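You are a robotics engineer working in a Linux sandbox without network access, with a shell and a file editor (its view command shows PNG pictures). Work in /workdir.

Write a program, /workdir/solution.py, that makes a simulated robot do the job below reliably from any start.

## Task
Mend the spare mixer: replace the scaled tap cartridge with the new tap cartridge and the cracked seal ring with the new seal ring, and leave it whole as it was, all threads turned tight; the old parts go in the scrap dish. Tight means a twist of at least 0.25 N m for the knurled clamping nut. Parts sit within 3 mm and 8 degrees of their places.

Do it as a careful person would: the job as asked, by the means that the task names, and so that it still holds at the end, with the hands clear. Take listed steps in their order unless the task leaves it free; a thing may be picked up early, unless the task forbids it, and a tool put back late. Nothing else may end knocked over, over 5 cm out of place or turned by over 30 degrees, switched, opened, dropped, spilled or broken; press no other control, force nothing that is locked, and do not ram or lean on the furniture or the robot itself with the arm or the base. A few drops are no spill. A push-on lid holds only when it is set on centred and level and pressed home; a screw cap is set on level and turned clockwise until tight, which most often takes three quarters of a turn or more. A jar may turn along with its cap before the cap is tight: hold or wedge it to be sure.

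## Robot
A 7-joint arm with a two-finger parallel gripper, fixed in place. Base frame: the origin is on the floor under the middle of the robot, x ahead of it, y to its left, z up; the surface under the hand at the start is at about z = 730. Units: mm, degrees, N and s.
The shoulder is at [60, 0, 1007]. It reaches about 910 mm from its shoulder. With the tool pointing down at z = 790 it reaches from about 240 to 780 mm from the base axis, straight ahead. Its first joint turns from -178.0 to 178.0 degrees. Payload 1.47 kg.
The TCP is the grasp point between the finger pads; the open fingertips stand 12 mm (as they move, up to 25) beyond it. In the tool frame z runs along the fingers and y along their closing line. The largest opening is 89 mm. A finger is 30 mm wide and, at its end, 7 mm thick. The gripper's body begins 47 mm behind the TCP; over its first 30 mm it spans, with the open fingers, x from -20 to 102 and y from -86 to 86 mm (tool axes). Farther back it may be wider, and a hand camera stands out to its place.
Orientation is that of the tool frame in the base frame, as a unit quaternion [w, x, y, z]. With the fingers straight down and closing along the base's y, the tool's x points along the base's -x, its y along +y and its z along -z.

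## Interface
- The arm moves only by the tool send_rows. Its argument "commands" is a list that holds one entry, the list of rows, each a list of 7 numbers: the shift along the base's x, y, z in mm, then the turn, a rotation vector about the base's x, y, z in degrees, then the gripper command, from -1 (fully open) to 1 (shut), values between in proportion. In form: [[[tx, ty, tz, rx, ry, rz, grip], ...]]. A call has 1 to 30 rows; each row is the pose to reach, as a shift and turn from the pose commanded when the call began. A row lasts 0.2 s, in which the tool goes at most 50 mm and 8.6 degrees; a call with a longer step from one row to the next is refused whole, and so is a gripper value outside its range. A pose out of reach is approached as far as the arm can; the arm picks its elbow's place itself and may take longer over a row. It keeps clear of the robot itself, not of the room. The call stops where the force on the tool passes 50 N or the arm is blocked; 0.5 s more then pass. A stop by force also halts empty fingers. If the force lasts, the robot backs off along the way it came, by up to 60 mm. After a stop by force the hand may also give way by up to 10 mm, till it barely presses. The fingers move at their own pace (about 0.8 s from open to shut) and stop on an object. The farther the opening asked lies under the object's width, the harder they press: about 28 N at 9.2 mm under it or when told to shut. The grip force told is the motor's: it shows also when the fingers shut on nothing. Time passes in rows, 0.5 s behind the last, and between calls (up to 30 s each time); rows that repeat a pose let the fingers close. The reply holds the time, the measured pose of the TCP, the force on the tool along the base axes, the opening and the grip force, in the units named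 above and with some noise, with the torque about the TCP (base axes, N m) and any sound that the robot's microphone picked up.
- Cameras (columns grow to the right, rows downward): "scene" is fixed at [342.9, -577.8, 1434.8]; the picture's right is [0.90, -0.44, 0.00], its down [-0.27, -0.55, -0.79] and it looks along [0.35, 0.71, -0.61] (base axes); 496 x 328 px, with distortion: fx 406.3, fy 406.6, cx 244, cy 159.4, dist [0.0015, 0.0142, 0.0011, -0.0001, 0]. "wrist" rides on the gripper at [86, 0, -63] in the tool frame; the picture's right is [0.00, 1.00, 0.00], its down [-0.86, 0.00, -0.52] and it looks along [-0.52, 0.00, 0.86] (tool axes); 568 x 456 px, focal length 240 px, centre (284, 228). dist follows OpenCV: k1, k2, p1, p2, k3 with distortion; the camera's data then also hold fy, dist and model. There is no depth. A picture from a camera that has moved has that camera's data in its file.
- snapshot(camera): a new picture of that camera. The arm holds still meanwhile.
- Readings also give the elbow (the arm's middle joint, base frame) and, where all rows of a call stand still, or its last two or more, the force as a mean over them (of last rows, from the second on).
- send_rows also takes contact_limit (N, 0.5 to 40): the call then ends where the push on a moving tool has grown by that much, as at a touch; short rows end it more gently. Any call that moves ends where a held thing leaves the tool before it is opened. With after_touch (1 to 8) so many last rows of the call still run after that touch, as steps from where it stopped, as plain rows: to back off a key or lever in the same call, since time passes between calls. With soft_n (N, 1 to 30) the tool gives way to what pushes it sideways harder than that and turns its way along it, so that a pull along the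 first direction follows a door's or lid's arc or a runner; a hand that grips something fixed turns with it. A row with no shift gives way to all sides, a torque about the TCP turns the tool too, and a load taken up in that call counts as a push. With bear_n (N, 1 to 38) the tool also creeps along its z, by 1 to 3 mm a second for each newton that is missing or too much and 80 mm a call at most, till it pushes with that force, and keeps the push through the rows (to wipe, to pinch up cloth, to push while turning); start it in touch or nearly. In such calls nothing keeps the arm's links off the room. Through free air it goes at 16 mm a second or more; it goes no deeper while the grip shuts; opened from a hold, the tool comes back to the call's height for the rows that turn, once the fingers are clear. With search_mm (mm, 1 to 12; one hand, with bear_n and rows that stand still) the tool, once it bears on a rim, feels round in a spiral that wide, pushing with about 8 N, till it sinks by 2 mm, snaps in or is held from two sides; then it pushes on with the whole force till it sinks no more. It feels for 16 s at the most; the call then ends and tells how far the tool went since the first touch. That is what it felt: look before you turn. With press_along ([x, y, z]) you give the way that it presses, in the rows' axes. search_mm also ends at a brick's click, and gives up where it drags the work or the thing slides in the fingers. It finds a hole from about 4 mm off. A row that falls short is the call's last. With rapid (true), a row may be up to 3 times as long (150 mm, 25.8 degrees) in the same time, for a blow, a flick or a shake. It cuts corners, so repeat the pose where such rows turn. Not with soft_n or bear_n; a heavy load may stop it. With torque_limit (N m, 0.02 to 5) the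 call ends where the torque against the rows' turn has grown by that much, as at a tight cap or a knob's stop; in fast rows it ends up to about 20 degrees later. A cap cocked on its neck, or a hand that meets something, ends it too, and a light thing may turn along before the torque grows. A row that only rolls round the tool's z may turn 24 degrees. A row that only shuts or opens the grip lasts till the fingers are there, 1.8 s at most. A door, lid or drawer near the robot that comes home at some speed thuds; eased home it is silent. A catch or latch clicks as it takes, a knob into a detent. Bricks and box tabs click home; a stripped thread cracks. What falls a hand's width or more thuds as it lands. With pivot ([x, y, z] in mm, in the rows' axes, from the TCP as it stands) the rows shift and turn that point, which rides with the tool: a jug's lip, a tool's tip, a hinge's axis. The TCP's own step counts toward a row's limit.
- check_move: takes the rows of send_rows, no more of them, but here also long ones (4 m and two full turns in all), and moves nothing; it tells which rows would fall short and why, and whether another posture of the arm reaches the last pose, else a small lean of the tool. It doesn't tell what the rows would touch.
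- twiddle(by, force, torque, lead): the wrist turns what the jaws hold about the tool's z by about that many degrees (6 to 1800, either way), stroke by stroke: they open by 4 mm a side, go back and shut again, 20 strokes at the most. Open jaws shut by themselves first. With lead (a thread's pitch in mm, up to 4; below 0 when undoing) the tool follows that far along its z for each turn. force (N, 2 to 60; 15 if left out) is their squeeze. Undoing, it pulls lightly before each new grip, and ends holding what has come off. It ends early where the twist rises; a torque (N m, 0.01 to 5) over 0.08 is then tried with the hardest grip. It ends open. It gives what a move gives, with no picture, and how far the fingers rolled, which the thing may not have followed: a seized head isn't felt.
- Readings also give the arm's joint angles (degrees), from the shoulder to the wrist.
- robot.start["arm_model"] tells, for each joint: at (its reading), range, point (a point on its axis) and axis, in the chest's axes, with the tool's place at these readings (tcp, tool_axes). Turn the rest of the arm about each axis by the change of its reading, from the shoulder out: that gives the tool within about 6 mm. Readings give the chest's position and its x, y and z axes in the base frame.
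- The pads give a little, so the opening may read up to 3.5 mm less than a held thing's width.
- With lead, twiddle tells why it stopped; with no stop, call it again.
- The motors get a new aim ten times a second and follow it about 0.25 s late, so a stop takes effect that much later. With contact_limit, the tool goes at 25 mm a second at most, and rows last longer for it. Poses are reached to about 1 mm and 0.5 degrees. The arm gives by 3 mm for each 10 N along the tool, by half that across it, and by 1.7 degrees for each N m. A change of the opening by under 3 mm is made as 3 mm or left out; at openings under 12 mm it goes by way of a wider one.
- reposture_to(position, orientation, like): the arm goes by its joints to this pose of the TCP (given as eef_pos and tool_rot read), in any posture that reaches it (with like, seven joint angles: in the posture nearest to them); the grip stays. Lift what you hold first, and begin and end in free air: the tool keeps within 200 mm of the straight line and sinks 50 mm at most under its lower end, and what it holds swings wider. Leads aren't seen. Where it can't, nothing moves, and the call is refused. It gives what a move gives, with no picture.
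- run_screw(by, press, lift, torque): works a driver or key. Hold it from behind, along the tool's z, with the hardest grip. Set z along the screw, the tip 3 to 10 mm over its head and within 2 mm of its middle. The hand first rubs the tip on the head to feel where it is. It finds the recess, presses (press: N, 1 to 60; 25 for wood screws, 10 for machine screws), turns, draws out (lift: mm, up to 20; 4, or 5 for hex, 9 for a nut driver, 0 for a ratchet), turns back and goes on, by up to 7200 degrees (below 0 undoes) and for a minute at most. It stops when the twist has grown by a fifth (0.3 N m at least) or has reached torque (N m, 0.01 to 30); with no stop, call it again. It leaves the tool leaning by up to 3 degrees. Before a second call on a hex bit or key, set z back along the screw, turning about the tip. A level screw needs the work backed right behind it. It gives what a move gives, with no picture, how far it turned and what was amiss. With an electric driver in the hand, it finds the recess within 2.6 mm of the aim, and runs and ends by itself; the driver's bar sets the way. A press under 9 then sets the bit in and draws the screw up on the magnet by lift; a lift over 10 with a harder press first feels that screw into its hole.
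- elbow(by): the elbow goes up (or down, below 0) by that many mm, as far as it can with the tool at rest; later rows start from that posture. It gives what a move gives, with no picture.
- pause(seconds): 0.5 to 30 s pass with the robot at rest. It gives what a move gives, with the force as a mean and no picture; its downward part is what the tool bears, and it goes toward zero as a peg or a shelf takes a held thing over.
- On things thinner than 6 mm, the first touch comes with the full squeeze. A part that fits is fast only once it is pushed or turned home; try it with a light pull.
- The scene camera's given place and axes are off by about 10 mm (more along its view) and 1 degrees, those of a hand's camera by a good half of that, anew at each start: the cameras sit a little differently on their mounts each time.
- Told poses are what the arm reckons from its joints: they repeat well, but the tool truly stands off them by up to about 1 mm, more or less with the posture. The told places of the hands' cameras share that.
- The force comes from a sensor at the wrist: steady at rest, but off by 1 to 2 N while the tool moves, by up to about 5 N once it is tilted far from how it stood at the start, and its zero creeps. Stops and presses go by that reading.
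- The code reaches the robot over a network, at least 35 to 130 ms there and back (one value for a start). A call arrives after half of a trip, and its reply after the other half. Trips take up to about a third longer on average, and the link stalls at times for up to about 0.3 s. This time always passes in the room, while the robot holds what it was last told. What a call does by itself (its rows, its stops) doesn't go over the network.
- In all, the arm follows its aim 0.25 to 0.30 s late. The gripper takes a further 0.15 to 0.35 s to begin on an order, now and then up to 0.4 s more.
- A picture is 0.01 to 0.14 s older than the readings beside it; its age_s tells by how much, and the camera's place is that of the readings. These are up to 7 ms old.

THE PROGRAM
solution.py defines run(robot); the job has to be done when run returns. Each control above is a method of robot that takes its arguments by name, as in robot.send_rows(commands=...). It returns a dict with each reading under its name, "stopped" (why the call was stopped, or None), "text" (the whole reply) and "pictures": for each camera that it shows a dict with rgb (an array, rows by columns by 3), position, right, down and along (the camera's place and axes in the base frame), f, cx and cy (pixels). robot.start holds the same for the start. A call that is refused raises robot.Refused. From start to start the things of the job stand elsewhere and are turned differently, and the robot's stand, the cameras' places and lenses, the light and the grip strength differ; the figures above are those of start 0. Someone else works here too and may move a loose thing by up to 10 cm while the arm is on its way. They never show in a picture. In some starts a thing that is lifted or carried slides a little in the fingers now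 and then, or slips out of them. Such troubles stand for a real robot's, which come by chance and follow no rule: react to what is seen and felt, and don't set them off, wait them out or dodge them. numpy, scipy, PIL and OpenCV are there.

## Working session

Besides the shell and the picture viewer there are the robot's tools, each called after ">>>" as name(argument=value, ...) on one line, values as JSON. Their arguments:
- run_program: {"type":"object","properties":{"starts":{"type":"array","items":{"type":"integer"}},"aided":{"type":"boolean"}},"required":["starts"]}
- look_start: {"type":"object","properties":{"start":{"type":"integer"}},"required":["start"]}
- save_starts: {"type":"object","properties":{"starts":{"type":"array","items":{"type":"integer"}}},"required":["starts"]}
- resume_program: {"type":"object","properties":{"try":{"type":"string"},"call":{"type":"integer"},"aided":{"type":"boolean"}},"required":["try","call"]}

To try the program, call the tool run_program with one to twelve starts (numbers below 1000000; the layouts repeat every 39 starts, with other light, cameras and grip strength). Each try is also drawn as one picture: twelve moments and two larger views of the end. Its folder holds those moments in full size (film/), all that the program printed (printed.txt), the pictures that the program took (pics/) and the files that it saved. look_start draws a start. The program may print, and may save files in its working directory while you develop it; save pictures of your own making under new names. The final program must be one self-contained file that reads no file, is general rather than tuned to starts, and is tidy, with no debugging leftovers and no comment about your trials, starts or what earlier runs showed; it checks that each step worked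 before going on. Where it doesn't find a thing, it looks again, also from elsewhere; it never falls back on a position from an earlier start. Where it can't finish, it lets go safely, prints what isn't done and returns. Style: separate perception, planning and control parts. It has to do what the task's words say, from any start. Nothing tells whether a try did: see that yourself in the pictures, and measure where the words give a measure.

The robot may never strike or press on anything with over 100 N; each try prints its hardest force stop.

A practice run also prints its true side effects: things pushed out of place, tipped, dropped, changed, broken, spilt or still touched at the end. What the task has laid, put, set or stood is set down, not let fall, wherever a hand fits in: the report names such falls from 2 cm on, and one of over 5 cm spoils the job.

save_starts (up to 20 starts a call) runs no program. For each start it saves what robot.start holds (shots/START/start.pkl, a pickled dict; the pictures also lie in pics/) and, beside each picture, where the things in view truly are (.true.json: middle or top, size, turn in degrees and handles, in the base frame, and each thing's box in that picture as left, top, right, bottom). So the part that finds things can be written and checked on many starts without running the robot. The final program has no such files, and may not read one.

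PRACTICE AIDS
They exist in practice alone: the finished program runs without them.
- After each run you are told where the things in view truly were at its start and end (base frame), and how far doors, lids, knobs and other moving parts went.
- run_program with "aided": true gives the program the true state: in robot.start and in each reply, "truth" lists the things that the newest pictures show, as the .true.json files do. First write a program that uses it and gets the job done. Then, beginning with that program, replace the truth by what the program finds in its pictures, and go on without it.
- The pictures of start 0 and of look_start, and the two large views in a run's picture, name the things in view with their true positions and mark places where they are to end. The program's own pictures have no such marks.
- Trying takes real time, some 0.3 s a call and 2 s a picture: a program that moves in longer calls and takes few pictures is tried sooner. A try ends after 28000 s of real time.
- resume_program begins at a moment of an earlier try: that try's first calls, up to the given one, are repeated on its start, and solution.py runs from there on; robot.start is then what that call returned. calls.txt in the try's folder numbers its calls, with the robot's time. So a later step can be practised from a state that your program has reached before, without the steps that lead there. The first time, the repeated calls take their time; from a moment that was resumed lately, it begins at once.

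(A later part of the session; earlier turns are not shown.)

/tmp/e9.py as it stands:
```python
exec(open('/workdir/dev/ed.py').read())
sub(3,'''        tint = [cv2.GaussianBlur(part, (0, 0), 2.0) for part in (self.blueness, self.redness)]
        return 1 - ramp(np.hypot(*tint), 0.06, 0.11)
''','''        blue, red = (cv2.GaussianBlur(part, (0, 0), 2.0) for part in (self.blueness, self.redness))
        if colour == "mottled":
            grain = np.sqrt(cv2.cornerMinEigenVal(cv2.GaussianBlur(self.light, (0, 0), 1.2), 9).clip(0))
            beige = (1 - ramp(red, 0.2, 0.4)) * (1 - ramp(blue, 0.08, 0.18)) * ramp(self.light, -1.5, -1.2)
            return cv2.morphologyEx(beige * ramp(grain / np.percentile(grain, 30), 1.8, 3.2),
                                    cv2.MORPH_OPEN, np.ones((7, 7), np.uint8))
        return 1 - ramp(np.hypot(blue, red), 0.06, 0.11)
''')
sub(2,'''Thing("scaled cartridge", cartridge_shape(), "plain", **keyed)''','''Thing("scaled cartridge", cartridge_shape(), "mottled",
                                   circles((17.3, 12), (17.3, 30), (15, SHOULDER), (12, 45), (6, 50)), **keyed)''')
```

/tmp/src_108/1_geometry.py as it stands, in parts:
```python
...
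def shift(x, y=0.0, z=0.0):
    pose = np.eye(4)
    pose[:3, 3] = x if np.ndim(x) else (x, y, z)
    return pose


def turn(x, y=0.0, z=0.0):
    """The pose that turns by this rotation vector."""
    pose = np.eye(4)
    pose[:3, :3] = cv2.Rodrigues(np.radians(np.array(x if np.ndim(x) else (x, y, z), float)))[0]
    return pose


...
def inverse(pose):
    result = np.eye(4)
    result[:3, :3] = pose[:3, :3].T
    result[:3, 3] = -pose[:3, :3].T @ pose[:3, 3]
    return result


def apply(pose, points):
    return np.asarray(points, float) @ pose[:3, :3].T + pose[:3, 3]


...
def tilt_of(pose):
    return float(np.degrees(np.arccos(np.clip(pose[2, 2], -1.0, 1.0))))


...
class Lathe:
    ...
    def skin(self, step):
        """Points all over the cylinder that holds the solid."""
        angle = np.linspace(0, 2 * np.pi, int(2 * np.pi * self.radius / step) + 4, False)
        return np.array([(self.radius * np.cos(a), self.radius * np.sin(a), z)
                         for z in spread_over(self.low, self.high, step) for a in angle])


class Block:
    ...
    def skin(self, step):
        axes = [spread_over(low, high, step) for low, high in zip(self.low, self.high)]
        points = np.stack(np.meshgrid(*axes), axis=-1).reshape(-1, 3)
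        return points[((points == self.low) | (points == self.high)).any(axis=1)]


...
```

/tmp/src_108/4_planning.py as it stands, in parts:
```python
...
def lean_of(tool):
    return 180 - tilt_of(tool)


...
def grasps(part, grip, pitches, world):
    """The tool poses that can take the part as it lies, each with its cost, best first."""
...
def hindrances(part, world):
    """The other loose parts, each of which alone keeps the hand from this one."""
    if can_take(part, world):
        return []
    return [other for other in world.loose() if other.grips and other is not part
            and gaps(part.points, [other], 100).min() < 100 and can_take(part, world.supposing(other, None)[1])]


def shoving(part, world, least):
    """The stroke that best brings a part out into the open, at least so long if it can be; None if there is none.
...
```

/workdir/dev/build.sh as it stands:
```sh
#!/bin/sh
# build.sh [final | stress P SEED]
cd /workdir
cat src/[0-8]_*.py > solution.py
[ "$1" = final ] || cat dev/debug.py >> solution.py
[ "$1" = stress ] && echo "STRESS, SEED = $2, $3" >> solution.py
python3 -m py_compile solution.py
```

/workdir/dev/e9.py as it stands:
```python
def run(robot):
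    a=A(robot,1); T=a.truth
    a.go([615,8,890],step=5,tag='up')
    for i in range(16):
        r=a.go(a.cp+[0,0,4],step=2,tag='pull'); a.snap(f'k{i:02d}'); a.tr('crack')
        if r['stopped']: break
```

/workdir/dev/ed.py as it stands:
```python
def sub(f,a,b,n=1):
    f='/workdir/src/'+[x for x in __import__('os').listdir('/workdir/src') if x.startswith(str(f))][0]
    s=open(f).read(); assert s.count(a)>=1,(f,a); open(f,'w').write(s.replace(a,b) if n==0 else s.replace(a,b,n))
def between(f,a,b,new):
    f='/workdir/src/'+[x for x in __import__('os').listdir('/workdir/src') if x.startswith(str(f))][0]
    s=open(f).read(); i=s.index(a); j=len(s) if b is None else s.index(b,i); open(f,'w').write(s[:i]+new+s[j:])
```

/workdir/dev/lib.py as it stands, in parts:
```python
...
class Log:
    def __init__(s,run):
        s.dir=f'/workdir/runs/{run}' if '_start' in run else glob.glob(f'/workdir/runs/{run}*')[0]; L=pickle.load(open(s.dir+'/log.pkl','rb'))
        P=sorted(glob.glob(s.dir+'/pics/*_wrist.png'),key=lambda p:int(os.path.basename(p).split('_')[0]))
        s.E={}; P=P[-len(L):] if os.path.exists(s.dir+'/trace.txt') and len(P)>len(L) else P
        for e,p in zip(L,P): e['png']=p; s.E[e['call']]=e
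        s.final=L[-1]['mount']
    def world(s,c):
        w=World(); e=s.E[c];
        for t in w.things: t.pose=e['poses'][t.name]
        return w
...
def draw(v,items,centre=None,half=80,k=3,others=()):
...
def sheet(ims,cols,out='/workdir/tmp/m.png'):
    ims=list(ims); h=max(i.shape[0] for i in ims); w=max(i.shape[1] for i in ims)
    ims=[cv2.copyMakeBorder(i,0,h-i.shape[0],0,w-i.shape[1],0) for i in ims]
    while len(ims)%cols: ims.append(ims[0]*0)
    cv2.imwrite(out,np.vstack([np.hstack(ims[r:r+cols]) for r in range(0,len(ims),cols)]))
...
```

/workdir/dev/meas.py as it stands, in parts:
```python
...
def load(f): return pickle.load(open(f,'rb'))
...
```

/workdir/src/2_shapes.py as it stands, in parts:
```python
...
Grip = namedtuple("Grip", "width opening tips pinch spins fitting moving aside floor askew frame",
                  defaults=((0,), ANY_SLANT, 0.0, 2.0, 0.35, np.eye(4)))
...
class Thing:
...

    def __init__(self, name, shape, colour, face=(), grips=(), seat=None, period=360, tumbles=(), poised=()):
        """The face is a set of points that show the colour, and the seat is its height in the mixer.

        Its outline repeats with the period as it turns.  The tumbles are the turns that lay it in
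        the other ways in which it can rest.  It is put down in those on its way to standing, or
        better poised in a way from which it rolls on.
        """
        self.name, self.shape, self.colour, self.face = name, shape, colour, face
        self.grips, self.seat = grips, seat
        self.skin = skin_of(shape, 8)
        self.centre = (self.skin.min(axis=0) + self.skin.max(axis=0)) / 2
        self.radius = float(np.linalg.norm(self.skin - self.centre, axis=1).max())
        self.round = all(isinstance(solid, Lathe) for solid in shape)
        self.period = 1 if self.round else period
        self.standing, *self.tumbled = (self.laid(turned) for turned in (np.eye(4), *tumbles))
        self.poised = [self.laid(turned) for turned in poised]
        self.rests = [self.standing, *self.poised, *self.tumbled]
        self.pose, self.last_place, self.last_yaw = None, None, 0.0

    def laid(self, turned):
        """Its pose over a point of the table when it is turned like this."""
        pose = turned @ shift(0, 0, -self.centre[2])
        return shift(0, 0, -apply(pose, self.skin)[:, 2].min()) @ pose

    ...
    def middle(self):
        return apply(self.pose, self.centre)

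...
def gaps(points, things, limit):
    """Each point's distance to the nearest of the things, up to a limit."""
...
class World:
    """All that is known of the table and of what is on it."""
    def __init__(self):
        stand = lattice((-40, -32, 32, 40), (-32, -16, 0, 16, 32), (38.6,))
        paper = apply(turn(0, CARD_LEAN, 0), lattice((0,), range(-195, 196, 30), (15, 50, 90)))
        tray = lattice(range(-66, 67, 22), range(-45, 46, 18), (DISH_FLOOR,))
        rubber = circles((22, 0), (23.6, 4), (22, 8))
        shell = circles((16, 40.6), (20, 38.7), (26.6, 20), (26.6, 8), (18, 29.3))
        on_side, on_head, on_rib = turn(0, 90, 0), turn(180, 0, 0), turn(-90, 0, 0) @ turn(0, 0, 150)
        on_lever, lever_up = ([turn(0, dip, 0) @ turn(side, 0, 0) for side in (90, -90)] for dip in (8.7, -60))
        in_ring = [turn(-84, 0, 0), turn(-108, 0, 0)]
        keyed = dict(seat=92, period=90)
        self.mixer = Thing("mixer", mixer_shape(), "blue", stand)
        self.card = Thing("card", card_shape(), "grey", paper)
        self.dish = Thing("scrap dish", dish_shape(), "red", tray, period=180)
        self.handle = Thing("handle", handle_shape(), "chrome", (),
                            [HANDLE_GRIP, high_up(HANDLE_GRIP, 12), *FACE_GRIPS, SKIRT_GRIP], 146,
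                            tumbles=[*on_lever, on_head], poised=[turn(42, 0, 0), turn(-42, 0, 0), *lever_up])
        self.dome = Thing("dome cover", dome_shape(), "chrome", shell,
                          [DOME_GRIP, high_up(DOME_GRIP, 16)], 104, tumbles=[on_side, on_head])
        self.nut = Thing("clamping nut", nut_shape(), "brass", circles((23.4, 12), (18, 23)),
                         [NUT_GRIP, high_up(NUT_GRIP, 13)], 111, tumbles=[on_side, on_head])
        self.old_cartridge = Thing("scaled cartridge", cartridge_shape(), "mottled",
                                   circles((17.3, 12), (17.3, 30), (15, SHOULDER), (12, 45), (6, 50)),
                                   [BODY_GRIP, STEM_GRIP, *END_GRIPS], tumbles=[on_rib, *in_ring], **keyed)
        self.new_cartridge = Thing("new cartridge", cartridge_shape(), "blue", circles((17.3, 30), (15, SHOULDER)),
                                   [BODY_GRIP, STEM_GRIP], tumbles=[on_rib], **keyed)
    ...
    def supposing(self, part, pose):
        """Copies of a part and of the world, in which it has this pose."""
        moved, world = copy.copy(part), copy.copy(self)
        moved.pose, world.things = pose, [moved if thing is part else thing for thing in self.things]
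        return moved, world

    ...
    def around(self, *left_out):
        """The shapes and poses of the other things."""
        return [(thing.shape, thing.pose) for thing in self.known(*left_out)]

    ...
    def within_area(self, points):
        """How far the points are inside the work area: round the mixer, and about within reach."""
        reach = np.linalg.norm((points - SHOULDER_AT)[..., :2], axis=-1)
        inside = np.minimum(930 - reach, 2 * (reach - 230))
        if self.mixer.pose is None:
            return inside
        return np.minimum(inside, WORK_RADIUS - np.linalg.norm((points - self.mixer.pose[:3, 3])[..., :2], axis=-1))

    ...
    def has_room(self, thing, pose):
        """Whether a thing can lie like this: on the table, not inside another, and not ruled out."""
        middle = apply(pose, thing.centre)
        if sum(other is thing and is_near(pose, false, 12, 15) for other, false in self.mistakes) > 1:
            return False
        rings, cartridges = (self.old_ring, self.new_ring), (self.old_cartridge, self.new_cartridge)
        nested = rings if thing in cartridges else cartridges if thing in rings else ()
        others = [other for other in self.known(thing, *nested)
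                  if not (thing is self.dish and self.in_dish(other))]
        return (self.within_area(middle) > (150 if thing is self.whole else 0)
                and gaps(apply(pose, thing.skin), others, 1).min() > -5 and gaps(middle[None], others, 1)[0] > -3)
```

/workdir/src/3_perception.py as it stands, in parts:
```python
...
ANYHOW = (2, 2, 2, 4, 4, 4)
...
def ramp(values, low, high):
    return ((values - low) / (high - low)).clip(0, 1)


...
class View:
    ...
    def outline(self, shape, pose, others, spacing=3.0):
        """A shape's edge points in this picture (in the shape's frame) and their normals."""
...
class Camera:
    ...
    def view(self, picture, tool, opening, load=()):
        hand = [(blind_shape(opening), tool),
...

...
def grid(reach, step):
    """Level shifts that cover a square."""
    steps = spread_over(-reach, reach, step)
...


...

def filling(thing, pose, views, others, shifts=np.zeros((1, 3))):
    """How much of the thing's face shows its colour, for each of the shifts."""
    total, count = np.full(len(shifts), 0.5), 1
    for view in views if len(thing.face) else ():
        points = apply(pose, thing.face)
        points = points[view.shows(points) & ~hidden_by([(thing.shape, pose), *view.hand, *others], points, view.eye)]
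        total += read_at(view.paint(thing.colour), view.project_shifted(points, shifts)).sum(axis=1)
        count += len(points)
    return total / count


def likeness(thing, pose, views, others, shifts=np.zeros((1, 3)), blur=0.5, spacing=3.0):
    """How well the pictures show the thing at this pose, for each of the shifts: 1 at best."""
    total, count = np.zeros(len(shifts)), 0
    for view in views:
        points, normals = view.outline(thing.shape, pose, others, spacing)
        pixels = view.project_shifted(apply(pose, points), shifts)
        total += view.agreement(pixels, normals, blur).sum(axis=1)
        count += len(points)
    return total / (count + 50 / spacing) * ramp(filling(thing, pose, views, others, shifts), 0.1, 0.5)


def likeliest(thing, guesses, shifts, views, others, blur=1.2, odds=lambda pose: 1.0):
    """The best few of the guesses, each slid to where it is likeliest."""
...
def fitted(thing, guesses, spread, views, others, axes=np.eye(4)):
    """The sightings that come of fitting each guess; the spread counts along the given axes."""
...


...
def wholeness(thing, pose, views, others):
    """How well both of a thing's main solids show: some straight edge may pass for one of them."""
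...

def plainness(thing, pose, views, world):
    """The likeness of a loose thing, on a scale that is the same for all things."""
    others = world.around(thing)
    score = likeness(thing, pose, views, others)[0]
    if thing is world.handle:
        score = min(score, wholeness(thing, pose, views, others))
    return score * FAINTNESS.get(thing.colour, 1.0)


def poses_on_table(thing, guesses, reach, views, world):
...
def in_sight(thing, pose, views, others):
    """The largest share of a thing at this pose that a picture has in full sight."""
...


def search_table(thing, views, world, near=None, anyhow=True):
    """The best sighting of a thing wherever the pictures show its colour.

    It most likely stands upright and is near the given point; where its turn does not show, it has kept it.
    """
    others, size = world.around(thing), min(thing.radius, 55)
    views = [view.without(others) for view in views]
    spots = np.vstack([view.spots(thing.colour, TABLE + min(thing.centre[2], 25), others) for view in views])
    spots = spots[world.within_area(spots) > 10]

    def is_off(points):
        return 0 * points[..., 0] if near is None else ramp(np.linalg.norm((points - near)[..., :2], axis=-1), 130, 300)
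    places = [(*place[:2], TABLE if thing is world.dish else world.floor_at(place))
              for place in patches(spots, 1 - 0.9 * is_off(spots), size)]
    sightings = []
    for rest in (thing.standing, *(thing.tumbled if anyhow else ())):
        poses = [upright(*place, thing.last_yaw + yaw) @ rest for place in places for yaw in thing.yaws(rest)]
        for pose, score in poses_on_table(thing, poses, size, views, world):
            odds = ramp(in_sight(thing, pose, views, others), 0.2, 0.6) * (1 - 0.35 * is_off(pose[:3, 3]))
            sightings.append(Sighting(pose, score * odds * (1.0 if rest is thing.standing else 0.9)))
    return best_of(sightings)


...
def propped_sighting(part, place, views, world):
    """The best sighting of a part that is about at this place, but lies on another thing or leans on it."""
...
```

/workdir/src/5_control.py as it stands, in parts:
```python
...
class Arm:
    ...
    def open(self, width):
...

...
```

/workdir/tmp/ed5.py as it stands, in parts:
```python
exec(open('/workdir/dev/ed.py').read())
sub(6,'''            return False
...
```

```bash
cd /workdir; cat > tmp/p4.py <<'EOF'
exec(open('/workdir/dev/lib.py').read())
L=Log('113_start235'); print(sorted(L.E)); ims=[]
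w=L.world(20); h=w.handle; false=h.pose
print(L.E[20]['truth'].get('tap handle'))
for k in (8,10,12,16,20,22,24,26):
    if k in L.E:
        v=L.view(k,w); ims.append(draw(v,[(h.shape,false)],(650,-125,750),150,1.3,w.around(h)))
sheet(ims,4)
EOF
python3 tmp/p4.py; sed -n '14,85p;136,200p' src/3_perception.py
```

```text
[4, 6, 8, 10, 14, 16, 20, 22, 24, 26, 31, 37, 39, 41, 45, 47, 49, 51, 53, 55, 57, 59, 61, 63, 65, 67, 69, 71, 74, 76, 85, 89, 92, 94, 96]
{'name': 'tap handle', 'centre': [589.0, -105.0, 764.0], 'size': [122.0, 44.0, 26.0], 'yaw': -50.0, 'tilt': 90, 'foot_top_z': [724.0, 803.0]}
Sighting = namedtuple("Sighting", "pose score")


def ramp(values, low, high):
    return ((values - low) / (high - low)).clip(0, 1)


def slopes_of(image):
    smooth = cv2.GaussianBlur(image, (0, 0), 0.8)
    return [np.atleast_3d(cv2.Sobel(smooth, cv2.CV_32F, *order, scale=0.125))
            for order in ((1, 0), (0, 1))]


def bearing_of(across, down, faint):
    """The edges' direction as a doubled angle, of length one where they are far from faint."""
    peak = cv2.dilate((across ** 2 + down ** 2).sum(axis=2), np.ones((3, 3), np.uint8))
    double = np.dstack([(across ** 2 - down ** 2).sum(axis=2), 2 * (across * down).sum(axis=2)])
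    return double / (peak + faint ** 2)[..., None]


def read_at(image, pixels):
    """The picture's values at an array of pixels, interpolated."""
    flat = pixels.reshape(-1, 2)
    padded = np.zeros(((len(flat) // 1024 + 1) * 1024, 2), np.float32)
    padded[:len(flat)] = flat
    values = cv2.remap(image, padded.reshape(-1, 1024, 2), None, cv2.INTER_LINEAR)
    return values.reshape(len(padded), -1)[:len(flat)].reshape(pixels.shape[:-1] + image.shape[2:])


class View:
    """A picture with its camera's pose, prepared for finding edges and colours."""

    def __init__(self, picture, camera, hand, table_colour):
        """The hand lists the shapes, with their poses, that come along with the camera."""
        self.camera, self.hand = camera, hand
        self.focal, self.centre = picture["f"], np.array([picture["cx"], picture["cy"]])
        rgb = np.asarray(picture["rgb"]).astype(np.float32)
        self.size = np.array(rgb.shape[1::-1])
        scaled = rgb / np.float32(table_colour * np.median(rgb.mean(axis=2)) / table_colour.mean())
        red, green, blue = cv2.split(scaled)
        self.slopes = slopes_of(cv2.merge([(red + green + blue) / 3, 0.9 * (blue - red),
                                           0.9 * (green - (red + blue) / 2)]))
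        energy = sum(slope ** 2 for slope in self.slopes).sum(axis=2)
        self.faint = 3.0 * float(np.sqrt(np.percentile(energy, 30)))
        red, green, blue = cv2.split(np.log(cv2.GaussianBlur(scaled, (0, 0), 0.7) + 0.07))
        self.light, self.blueness, self.redness = (red + green + blue) / 3, blue - red, red - green
        self.fields = {}

    @property
    def eye(self):
        return self.camera[:3, 3]

    def project(self, points):
        local = (points - self.eye) @ self.camera[:3, :3]
        return self.centre + self.focal * local[..., :2] / np.maximum(local[..., 2:], 1.0)

    def project_shifted(self, points, shifts):
        """The pixels of the points, once for each of the shifts."""
        local, moves = ((rows @ self.camera[:3, :3]).T.astype(np.float32) for rows in (points - self.eye, shifts))
        x, y, depth = local[:, None, :] + moves[:, :, None]
        scale = np.float32(self.focal) / np.maximum(depth, 1)
        return np.stack([x * scale + float(self.centre[0]), y * scale + float(self.centre[1])], axis=-1)

    def shows(self, points, margin=4):
        pixels = self.project(points)
        ahead = (points - self.eye) @ self.camera[:3, 2] > 20
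        return ahead & ((pixels > margin) & (pixels < self.size - 1 - margin)).all(axis=-1)

    def on_plane(self, pixels, z):
        """The points at this height that the pixels show."""
        rays = np.c_[(pixels - self.centre) / self.focal, np.ones(len(pixels))] @ self.camera[:3, :3].T
        return self.eye + rays * (z - self.eye[2]) / np.minimum(rays[:, 2:], -1e-3)
        points, tangents = visible_edges(shape, pose, self.eye, step, [*nearby, *others])
        shown = self.shows(apply(pose, points))
        points, tangents = points[shown], tangents[shown]
        along = unit(self.project(apply(pose, points + 0.2 * tangents))
                     - self.project(apply(pose, points)))
        return points, along[:, ::-1] * (1, -1)

    def without(self, things):
        """This view without the edges of the hand and of the things, each a shape with its pose."""
        kept = np.ones(self.light.shape, np.uint8)
        for shape, pose in [*self.hand, *things]:
            points = apply(pose, self.outline(shape, pose, things)[0])
            for pixel in self.project(points).round().astype(int).tolist():
                cv2.circle(kept, pixel, int(2.5 + 1 / self.pixel_size(pose[:3, 3])), 0, -1)
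        view = copy.copy(self)
        view.slopes, view.fields = [slope * kept[..., None] for slope in self.slopes], {}
        return view

    def agreement(self, pixels, normals, blur):
        """How well the picture's edges run as the given ones do, from -1 to 1 for each pixel."""
        if blur not in self.fields:
            field = bearing_of(*self.slopes, self.faint)
            self.fields[blur] = cv2.GaussianBlur(field, (0, 0), blur).astype(np.float32)
        double = np.c_[normals[:, 0] ** 2 - normals[:, 1] ** 2, 2 * normals[:, 0] * normals[:, 1]]
        values = read_at(self.fields[blur], pixels)
        return values[..., 0] * double[:, 0] + values[..., 1] * double[:, 1]

    def nearest_edges(self, pixels, normals, reach):
        """How far along each normal the likeliest edge lies, and how sure that edge is."""
        offsets = np.arange(-reach - 0.5, reach + 0.51, 0.5)
        spots = pixels[:, None] + offsets[:, None] * normals[:, None]
        side = normals[:, None, ::-1] * (1, -1)
        slope = sum(read_at(part, spots + aside * side) * normals[:, None, axis, None]
                    for axis, part in enumerate(self.slopes) for aside in (-1.0, 0.0, 1.0))
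        strength = np.linalg.norm(slope, axis=2) / 3
        before, here, after = strength[:, :-2], strength[:, 1:-1], strength[:, 2:]
        merit = np.sqrt(here) * np.exp(-0.5 * (offsets[1:-1] / reach) ** 2)
        merit *= (here >= before) & (here > after)
        best = np.arange(len(pixels)), merit.argmax(axis=1)
        before, here, after = before[best], here[best], after[best]
        fine = 0.25 * (after - before) / np.maximum(2 * here - before - after, 1e-9)
        sure = here ** 2 / (here ** 2 + self.faint ** 2) * (merit[best] > 0)
        return offsets[1:-1][best[1]] + fine.clip(-0.5, 0.5), sure


class Camera:
    """The hand's camera: makes views of its pictures and learns how it sits on the hand."""

    def __init__(self, picture, tool):
        """It starts from a picture in which the table lies under the hand."""
        told = shift(np.asarray(picture["position"]))
        axes = np.column_stack([picture[axis] for axis in ("right", "down", "along")])
        told[:3, :3] = Rotation.from_matrix(axes).as_matrix()
        self.mount = self.told_mount = inverse(tool) @ told
        rgb = np.asarray(picture["rgb"])
        rows, columns = rgb.shape[:2]
        patch = rgb[rows // 4:rows // 2, columns // 3:2 * columns // 3]
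        self.table_colour = np.median(cv2.blur(patch.astype(np.float32), (5, 5)), axis=(0, 1))

    def view(self, picture, tool, opening, load=()):
        hand = [(blind_shape(opening), tool),
                *((thing.shape, tool @ hold) for thing, hold in load)]
        return View(picture, tool @ self.mount, hand, self.table_colour)

    def calibrate(self, shape, guess, views):
```

View /workdir/tmp/m.png

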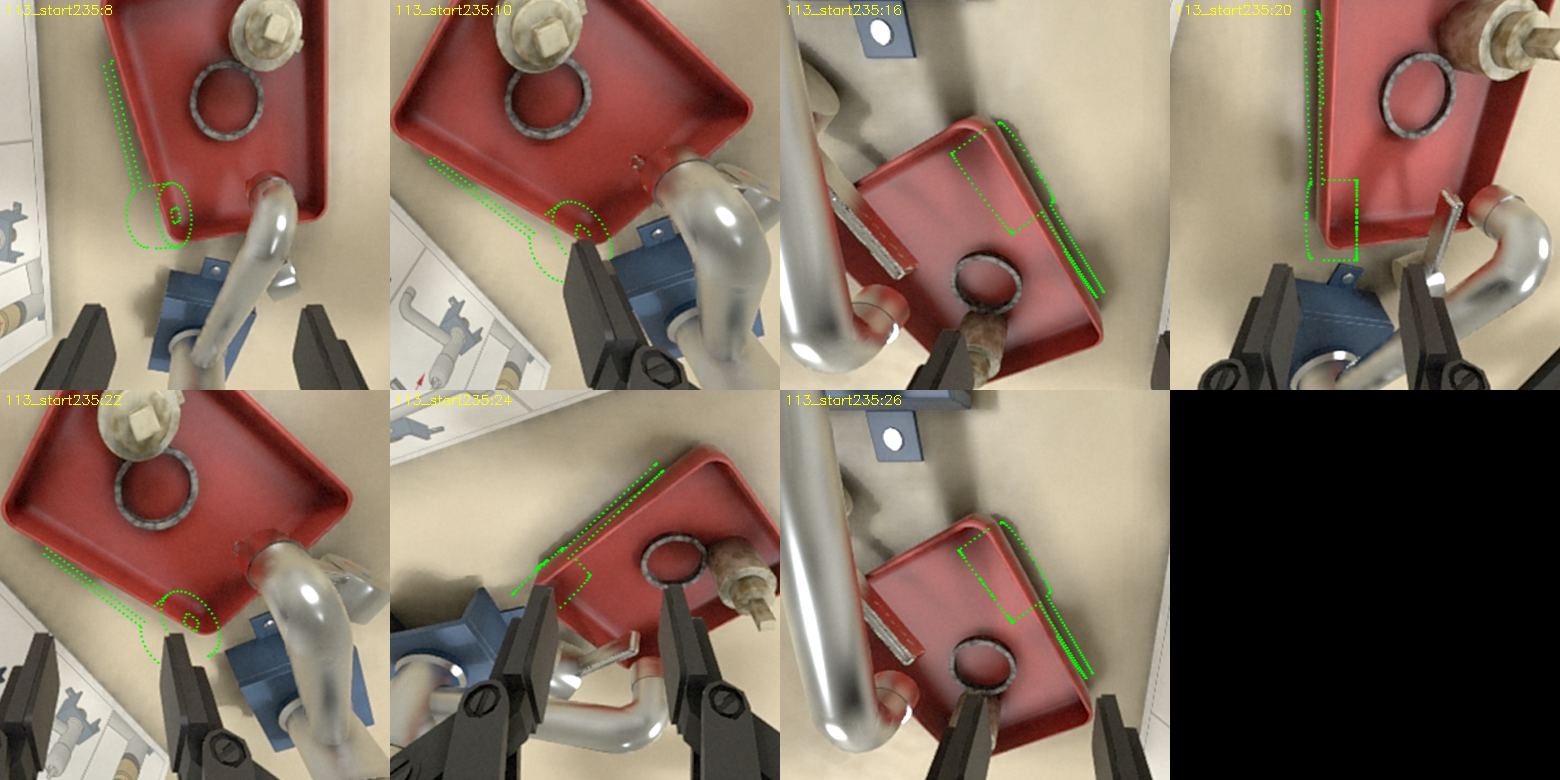

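```bash
cd /workdir; cat > tmp/ed6.py <<'EOF'
exec(open('/workdir/dev/ed.py').read())
sub(2,'''        return (self.within_area(middle) > (150 if thing is self.whole else 0)
                and gaps(apply(pose, thing.skin), others, 1).min() > -5 and gaps(middle[None], others, 1)[0] > -3)
''','''        theirs = np.vstack([np.zeros((1, 3)), *(other.points for other in others)])
        return (self.within_area(middle) > (150 if thing is self.whole else 0)
                and gaps(apply(pose, thing.skin), others, 1).min() > -5 and gaps(middle[None], others, 1)[0] > -3
                and gaps(theirs, self.supposing(thing, pose)[:1], 1).min() > -6)
''')
EOF
python3 tmp/ed6.py; cat > tmp/p5.py <<'EOF'
exec(open('/workdir/dev/lib.py').read())
L=Log('113_start235'); ims=[]
w=L.world(20); h=w.handle; false=h.pose; t=time.time(); print('room',w.has_room(h,false),time.time()-t); h.pose=None; h.last_place=np.array((590,-90,740.))
best=None
for side in (90,-90):
    p=shift(589,-105,764)@turn(0,0,-50)@turn(0,-17.7,0)@turn(side,0,0)@shift(-h.centre)
    V=[L.view(k,w) for k in (16,20,22,24)]
    s=fitted(h,[p],ANYHOW,V,w.around(h))[0]; print(side,s.score,plainness(h,s.pose,V,w),apply(s.pose,h.centre),w.has_room(h,s.pose))
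    if best is None or s.score>best.score: best=s
ims=[draw(v,[(h.shape,best.pose)],(589,-105,764),100,1.8,w.around(h)) for v in V]
for calls in ((8,),(10,14,16),(20,),(22,24,26),(47,),(55,),(63,65),(57,59,61)):
    V=[L.view(k,w) for k in calls]; t=time.time()
    s=search_table(h,V,w,h.last_place); out='search %.2f %s'%(s.score,s.pose is not None and apply(s.pose,h.centre).round())
    if len(calls)==3:
        s=propped_sighting(h,np.array((592,-100,750.)),V,w); out+=' propped %.2f %s'%(s.score,s.pose is not None and apply(s.pose,h.centre).round())
    print(calls,'true %.2f'%plainness(h,best.pose,V,w),'in sight %.2f'%in_sight(h,best.pose,V,w.around(h)),out,'%.0fs'%(time.time()-t))
h.pose=best.pose; pickle.dump(best.pose,open('tmp/h235.pkl','wb'))
print([len(grasps(h,g,g.moving,w)) for g in h.grips])
sheet(ims,4)
EOF
python3 tmp/p5.py
```

```text
room False 0.0025649070739746094
90 0.3762222393996245 0.5079000231894931 [ 588.77 -104.34  762.94] True
-90 0.09206832618186477 0.0 [ 589.48 -103.92  763.88] True
(8,) true 0.23 in sight 0.44 search 0.30 [ 674. -155.  750.] 4s
(10, 14, 16) true 0.47 in sight 1.00 search 0.20 [ 665. -104.  743.] propped 0.20 [ 579. -108.  752.] 12s
(20,) true 0.46 in sight 0.65 search 0.20 [ 732. -197.  746.] 5s
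(22, 24, 26) true 0.47 in sight 0.79 search 0.18 [ 685. -101.  746.] propped 0.10 [ 567. -112.  752.] 11s
(47,) true 0.44 in sight 0.68 search 0.41 [ 718. -129.  746.] 3s
(55,) true 0.45 in sight 0.58 search 0.24 [676. -30. 743.] 3s
(63, 65) true 0.33 in sight 0.77 search 0.23 [ 704. -117.  743.] 6s
(57, 59, 61) true 0.39 in sight 0.31 search 0.21 [ 727. -172.  746.] propped 0.20 [ 592. -127.  750.] 15s
[0, 0, 0, 0, 0]
```

View /workdir/tmp/m.png

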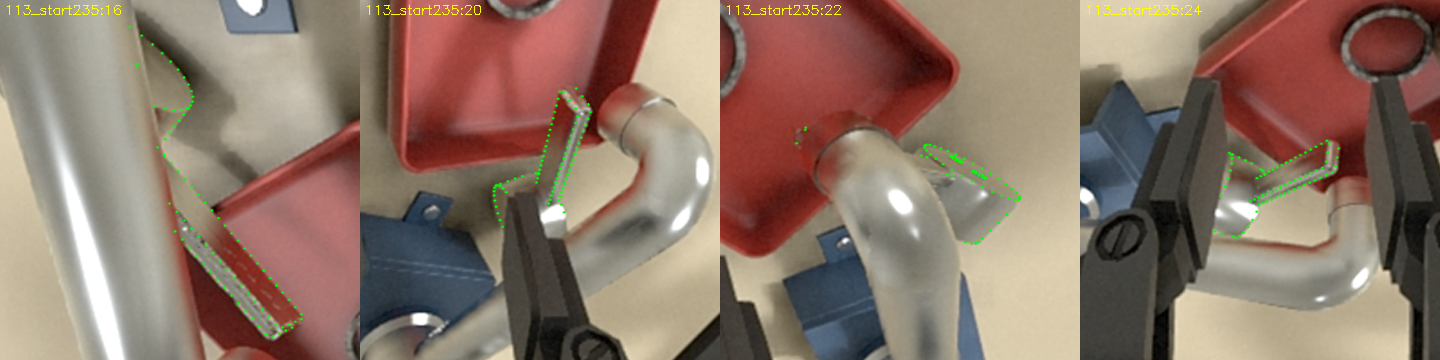

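```bash
cd /workdir; cat > tmp/p6.py <<'EOF'
exec(open('/workdir/dev/lib.py').read())
L=Log('113_start235'); ims=[]
w=L.world(20); h=w.handle; true=pickle.load(open('tmp/h235.pkl','rb')); h.pose=true
print('pitch',np.degrees(np.arcsin(true[2,0])))
LEVER=[Grip(5.8,22,2,7,(0,180),(),tuple(range(-60,61,15)),askew=0.5,frame=shift(x,0,20.4)@turn(side,0,0)@shift(0,0,-7)) for x in (45,65,85) for side in (90,-90)]
for g in LEVER:
    G=grasps(h,g,g.moving,w); print(g.frame[:3,3],len(G),G and (round(G[0][0]),G[0][1][:3,3],round(lean_of(G[0][1]))))
h.pose=None; h.last_place=np.array((590,-90,740.))
for dips in ((-14,),(-10,-19)):
  base=list(h.tumbled)
  h.tumbled=base+[h.laid(turn(0,d,0)@turn(s,0,0)) for d in dips for s in (90,-90)]
  for calls in ((8,),(10,14,16),(20,),(22,24,26),(47,),(55,),(63,65),(57,59,61)):
    V=[L.view(k,w) for k in calls]; t=time.time()
    s=search_table(h,V,w,h.last_place); out='search %.2f %s'%(s.score,s.pose is not None and apply(s.pose,h.centre).round())
    print(dips,calls,out,'%.0fs'%(time.time()-t))
  h.tumbled=base
EOF
python3 tmp/p6.py
```

```text
pitch 17.567464225656597
[45.   7.  20.4] 0 []
[45.  -7.  20.4] 0 []
[65.   7.  20.4] 0 []
[65.  -7.  20.4] 0 []
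[85.   7.  20.4] 0 []
[85.  -7.  20.4] 0 []
(-14,) (8,) search 0.30 [ 674. -155.  750.] 4s
(-14,) (10, 14, 16) search 0.20 [ 665. -104.  743.] 10s
(-14,) (20,) search 0.24 [ 699. -124.  761.] 7s
(-14,) (22, 24, 26) search 0.18 [ 685. -101.  746.] 10s
(-14,) (47,) search 0.44 [ 695. -130.  761.] 4s
(-14,) (55,) search 0.34 [ 697. -115.  761.] 5s
(-14,) (63, 65) search 0.29 [ 700. -116.  761.] 9s
(-14,) (57, 59, 61) search 0.21 [ 727. -172.  746.] 16s
(-10, -19) (8,) search 0.30 [ 674. -155.  750.] 6s
(-10, -19) (10, 14, 16) search 0.41 [ 589. -104.  764.] 14s
(-10, -19) (20,) search 0.23 [ 698. -122.  759.] 9s
(-10, -19) (22, 24, 26) search 0.39 [ 590. -105.  764.] 13s
(-10, -19) (47,) search 0.42 [ 693. -127.  764.] 6s
(-10, -19) (55,) search 0.36 [ 695. -117.  759.] 6s
(-10, -19) (63, 65) search 0.31 [ 701. -112.  764.] 13s
(-10, -19) (57, 59, 61) search 0.21 [ 727. -172.  746.] 22s
```

```bash
cd /workdir; cat > tmp/p7.py <<'EOF'
exec(open('/workdir/dev/lib.py').read())
import cProfile,pstats
L=Log('113_start235'); ims=[]
w=L.world(20); h=w.handle; true=pickle.load(open('tmp/h235.pkl','rb')); h.pose=true
print('hub',apply(true,(0,0,12)),'tip',apply(true,(99,0,20)),[t.name for t in hindrances(h,w)])
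t=time.time(); pr=cProfile.Profile(); pr.enable(); r=shoving(h,w,30); pr.disable()
print(r and (r[1][:3,3], (r[-1] - r[1])[:3, 3], round(lean_of(r[1])), r[1][:3,2]), time.time()-t)
pstats.Stats(pr).sort_stats('cumtime').print_stats(9)
EOF
python3 tmp/p7.py | grep -v "^$" | cut -c1-150
```

```text
hub [565.75 -75.53 751.25] tip [ 620.49 -152.76  781.31] []
(array([522.  , -94.74, 767.01]), array([38.64, 10.35,  0.  ]), 25, array([ 0.21,  0.37, -0.91])) 59.3689649105072
         29967382 function calls (29956306 primitive calls) in 59.369 seconds
   Ordered by: cumulative time
   List reduced from 183 to 9 due to restriction <9>
   ncalls  tottime  percall  cumtime  percall filename:lineno(function)
        1    0.004    0.004   59.369   59.369 /workdir/src/4_planning.py:403(shoving)
        1    0.000    0.000   58.531   58.531 {built-in method builtins.next}
       61    0.001    0.000   58.531    0.960 /workdir/src/4_planning.py:420(<genexpr>)
       60    0.967    0.016   55.723    0.929 /workdir/src/4_planning.py:365(stroke)
   144556    8.123    0.000   42.672    0.000 /workdir/src/2_shapes.py:223(gaps)
   347838    2.814    0.000   12.702    0.000 /workdir/src/1_geometry.py:171(distance)
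   583416    9.196    0.000   12.565    0.000 /workdir/src/1_geometry.py:135(distance)
  1292032   10.304    0.000   10.304    0.000 {method 'reduce' of 'numpy.ufunc' objects}
     3671    0.017    0.000    8.503    0.002 /workdir/src/4_planning.py:269(room_for)
```

```bash
cd /workdir; cat > tmp/p8.py <<'EOF'
exec(open('/workdir/dev/lib.py').read())
from multiprocessing import Pool
def face(h): h.face=h.skin[::2]
def one(d):
    out=[]
    try: L=Log(os.path.basename(d))
    except Exception: return out
    ks=sorted(L.E); n=0
    for k in ks:
        e=L.E[k]; p=e['poses']['handle']; t=e['truth'].get('tap handle')
        if p is None or not t or p[2,3]>800: continue
        w=L.world(k); h=w.handle
        if np.linalg.norm(h.middle-t['centre'])>3: continue
        loc=apply(inverse(e['tool']@L.final),h.middle)
        if not(0<loc[2]<300 and (np.abs(loc[:2])<loc[2]*np.array((0.7,0.5))).all()): continue
        if tilt_of(p)<20 and n>=2: continue
        v=L.view(k,w); face(h)
        if in_sight(h,p,[v],w.around(h))<0.6 or plainness(World().handle,p,[v],w)<0.2: continue
        n+=1; out.append((float(filling(h,p,[v],w.around(h))[0]),round(tilt_of(p)),os.path.basename(d),k))
    return out
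D=[d for d in sorted(glob.glob('runs/09*_start*')+glob.glob('runs/08*_start*')+glob.glob('runs/10[0-2]*_start*')) if os.path.exists(d+'/log.pkl')]
print(len(D),os.cpu_count())
with Pool(4) as P: R=sum(P.map(one,D[-70:]),[])
for lo,hi in ((0,20),(20,150),(150,181)):
    r=sorted(x for x in R if lo<=x[1]<hi); f=np.array([x[0] for x in r])
    if len(f): print(lo,len(f),np.percentile(f,(0,2,5,10,25,50)),[(x[2],x[3]) for x in r[:3]])
L=Log('113_start235'); w=L.world(20); h=w.handle; true=pickle.load(open('tmp/h235.pkl','rb')); face(h)
for k in sorted(L.E)[2:]:
    v=L.view(k,w); p=L.E[k]['poses']['handle']; o=w.around(h)
    print(k,'true %.2f'%filling(h,true,[v],o)[0],'' if p is None else 'false %.2f'%filling(h,p,[v],o)[0],end='; ')
EOF
timeout 400 python3 tmp/p8.py
```

```text
75 2
0 133 [0.3  0.49 0.58 0.63 0.7  0.79] [('102_start1', 123), ('095_start37', 94), ('084_start1', 121)]
20 14 [0.24 0.28 0.34 0.43 0.54 0.59] [('082_start139', 304), ('082_start139', 323), ('102_start13', 370)]
150 3 [0.14 0.14 0.14 0.15 0.16 0.19] [('082_start146', 310), ('102_start13', 354), ('096_start19', 362)]
8 true 0.69 ; 10 true 0.37 ; 14 true 0.41 ; 16 true 0.15 ; 20 true 0.15 false 0.01; 22 true 0.45 false 0.02; 24 true 0.48 false 0.01; 26 true 0.16 false 0.01; 31 true 0.26 false 0.01; 37 true 0.17 ; 39 true 0.50 ; 41 true 0.04 ; 45 true 0.72 ; 47 true 0.15 ; 49 true 0.30 ; 51 true 0.50 ; 53 true 0.04 ; 55 true 0.05 ; 57 true 1.05 ; 59 true 0.17 ; 61 true 0.74 ; 63 true 0.60 ; 65 true 0.15 ; 67 true 0.19 ; 69 true 0.17 ; 71 true 0.11 ; 74 true 0.49 false 0.01; 76 true 0.36 false 0.01; 85 true 0.44 false 0.03; 89 true 0.03 false 0.01; 92 true 0.25 false 0.01; 94 true 0.50 false 0.01; 96 true 0.10 false 0.01; 
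```

```bash
cd /workdir; grep -n "filling(\|\.tumbled\|\.poised" src/*.py; cat > tmp/ed7.py <<'EOF'
exec(open('/workdir/dev/ed.py').read())
sub(3,'''def filling(thing, pose, views, others, shifts=np.zeros((1, 3))):
    """How much of the thing's face shows its colour, for each of the shifts."""
    total, count = np.full(len(shifts), 0.5), 1
    for view in views if len(thing.face) else ():
        points = apply(pose, thing.face)
''','''def filling(thing, face, pose, views, others, shifts=np.zeros((1, 3))):
    """How much of a face of the thing shows its colour, for each of the shifts."""
    total, count = np.full(len(shifts), 0.5), 1
    for view in views if len(face) else ():
        points = apply(pose, face)
''')
sub(3,"ramp(filling(thing, pose, views, others, shifts), 0.1, 0.5)","ramp(filling(thing, thing.face, pose, views, others, shifts), 0.1, 0.5)")
sub(3,'''def plainness(thing, pose, views, world):''','''def sheen(thing, pose, views, others):
    """Whether any chrome shows at this pose, from 0 to 1: the edges of a shadow may pass for an outline."""
    return ramp(filling(thing, thing.skin[::2], pose, views, others)[0], 0.03, 0.12)


def plainness(thing, pose, views, world):''')
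sub(3,"        score = min(score, wholeness(thing, pose, views, others))\n","        score = min(score, wholeness(thing, pose, views, others)) * sheen(thing, pose, views, others)\n")
sub(3,'''    others = world.around(thing)
    guesses = likeliest(thing, guesses, grid(reach, max(1.5 * size, reach / 20)), views, others,
                        odds=lambda pose: np.sqrt(in_sight(thing, pose, views, others)) if thing.grips else 1.0)
''','''    others = world.around(thing)

    def odds(pose):
        sight = np.sqrt(in_sight(thing, pose, views, others)) if thing.grips else 1.0
        return sight * (sheen(thing, pose, views, others) if thing is world.handle else 1.0)
    guesses = likeliest(thing, guesses, grid(reach, max(1.5 * size, reach / 20)), views, others, odds=odds)
''')
sub(3,"    for rest in (thing.standing, *(thing.tumbled if anyhow else ())):","    for rest in (thing.standing, *(thing.tumbled + thing.propped if anyhow else ())):")
sub(2,'''    def __init__(self, name, shape, colour, face=(), grips=(), seat=None, period=360, tumbles=(), poised=()):
''','''    def __init__(self, name, shape, colour, face=(), grips=(), seat=None, period=360,
                 tumbles=(), poised=(), propped=()):
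''')
sub(2,'''        better poised in a way from which it rolls on.
''','''        better poised in a way from which it rolls on.  Propped on the dish's rim, it is only looked for.
''')
sub(2,'''        self.poised = [self.laid(turned) for turned in poised]
''','''        self.poised, self.propped = ([self.laid(turned) for turned in turns] for turns in (poised, propped))
''')
sub(2,'''        on_lever, lever_up = ([turn(0, dip, 0) @ turn(side, 0, 0) for side in (90, -90)] for dip in (8.7, -60))
''','''        on_lever, on_rim, lever_up = ([turn(0, dip, 0) @ turn(side, 0, 0) for dip in dips for side in (90, -90)]
                                      for dips in ((8.7,), (-10, -19), (-60,)))
''')
sub(2,'''                            tumbles=[*on_lever, on_head], poised=[turn(42, 0, 0), turn(-42, 0, 0), *lever_up])
''','''                            tumbles=[*on_lever, on_head], poised=[turn(42, 0, 0), turn(-42, 0, 0), *lever_up],
                            propped=on_rim)
''')
EOF
python3 tmp/ed7.py; cat > tmp/p6.py <<'EOF'
exec(open('/workdir/dev/lib.py').read())
from multiprocessing import Pool
L=Log('113_start235'); ims=[]
w=L.world(20); h=w.handle; h.pose=None; h.last_place=np.array((590,-90,740.))
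def one(calls):
    V=[L.view(k,w) for k in calls]; t=time.time()
    s=search_table(h,V,w,h.last_place); return calls,'search %.2f %s'%(s.score,s.pose is not None and apply(s.pose,h.centre).round()),'%.0fs'%(time.time()-t)
with Pool(2) as P:
    for r in P.map(one,((8,),(10,14,16),(20,),(22,24,26),(47,),(55,),(63,65),(57,59,61),(37,),(39,41,45))): print(r)
EOF
python3 tmp/p6.py
```

```text
src/2_shapes.py:198:        self.standing, *self.tumbled = (self.laid(turned) for turned in (np.eye(4), *tumbles))
src/2_shapes.py:199:        self.poised = [self.laid(turned) for turned in poised]
src/2_shapes.py:200:        self.rests = [self.standing, *self.poised, *self.tumbled]
src/3_perception.py:269:def filling(thing, pose, views, others, shifts=np.zeros((1, 3))):
src/3_perception.py:288:    return total / (count + 50 / spacing) * ramp(filling(thing, pose, views, others, shifts), 0.1, 0.5)
src/3_perception.py:381:    for rest in (thing.standing, *(thing.tumbled if anyhow else ())):
src/3_perception.py:406:    for rest in (part.standing, *part.tumbled):
src/3_perception.py:421:    for rest in cartridge.tumbled:
src/6_skills.py:412:                part.pose = None if part.poised and tilt_of(goal) > 30 else goal
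((8,), 'search 0.23 [659. -42. 743.]', '7s')
((10, 14, 16), 'search 0.41 [ 589. -104.  764.]', '17s')
((20,), 'search 0.17 [ 753. -158.  764.]', '11s')
((22, 24, 26), 'search 0.39 [ 590. -105.  764.]', '17s')
((47,), 'search 0.30 [ 752. -168.  746.]', '7s')
((55,), 'search 0.22 [753.   6. 764.]', '7s')
((63, 65), 'search 0.34 [ 591. -105.  764.]', '15s')
((57, 59, 61), 'search 0.20 [660. -84. 743.]', '26s')
((37,), 'search 0.28 [753.   7. 746.]', '7s')
((39, 41, 45), 'search 0.19 [ 579. -115.  743.]', '23s')
```

```bash
cd /workdir; sed -i 's/CAP=95/CAP=110/' tmp/e9.py; python3 dev/exp.py 109_start235 21 tmp/e9.py
```

```text
(no output)
```

>>> resume_program(try="108_start235", call=307, aided=true)

```text
start 235: the program ran to its end; ended at 1327 s after 111 calls; force stops 0; side effects: none; picture: runs/114_start235/film.png
truly, at the start (base frame, mm): new tap cartridge middle [714.0, 239.0, 764.0], turned -175.0 degrees; new seal ring middle [506.0, 96.0, 734.0], turned 70.0 degrees; dome cover middle [615.0, 8.0, 854.0], turned -90.0 degrees; tap handle middle [615.0, -31.0, 889.0], turned -90.0 degrees; scrap dish top [632.0, -182.0, 734.0], turned -67.0 degrees
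truly, at the end (base frame, mm): new tap cartridge middle [614.0, 8.0, 856.0], turned -90.0 degrees; knurled clamping nut middle [615.0, 8.0, 852.0], turned 129.0 degrees; dome cover middle [615.0, 8.0, 854.0], turned -89.0 degrees; tap handle middle [610.0, -101.0, 765.0], turned -60.0 degrees; scaled tap cartridge middle [636.0, -231.0, 768.0], turned -95.0 degrees; cracked seal ring middle [645.0, -191.0, 738.0], turned 177.0 degrees; scrap dish top [640.0, -181.0, 734.0], turned -64.0 degrees; scrap dish middle [640.0, -181.0, 744.0], turned -64.0 degrees; tap leaflet middle [862.0, -129.0, 863.0], turned -88.0 degrees
Setback while trying to press the handle on: the handle can't be taken as it should.
Not done: CAP
```

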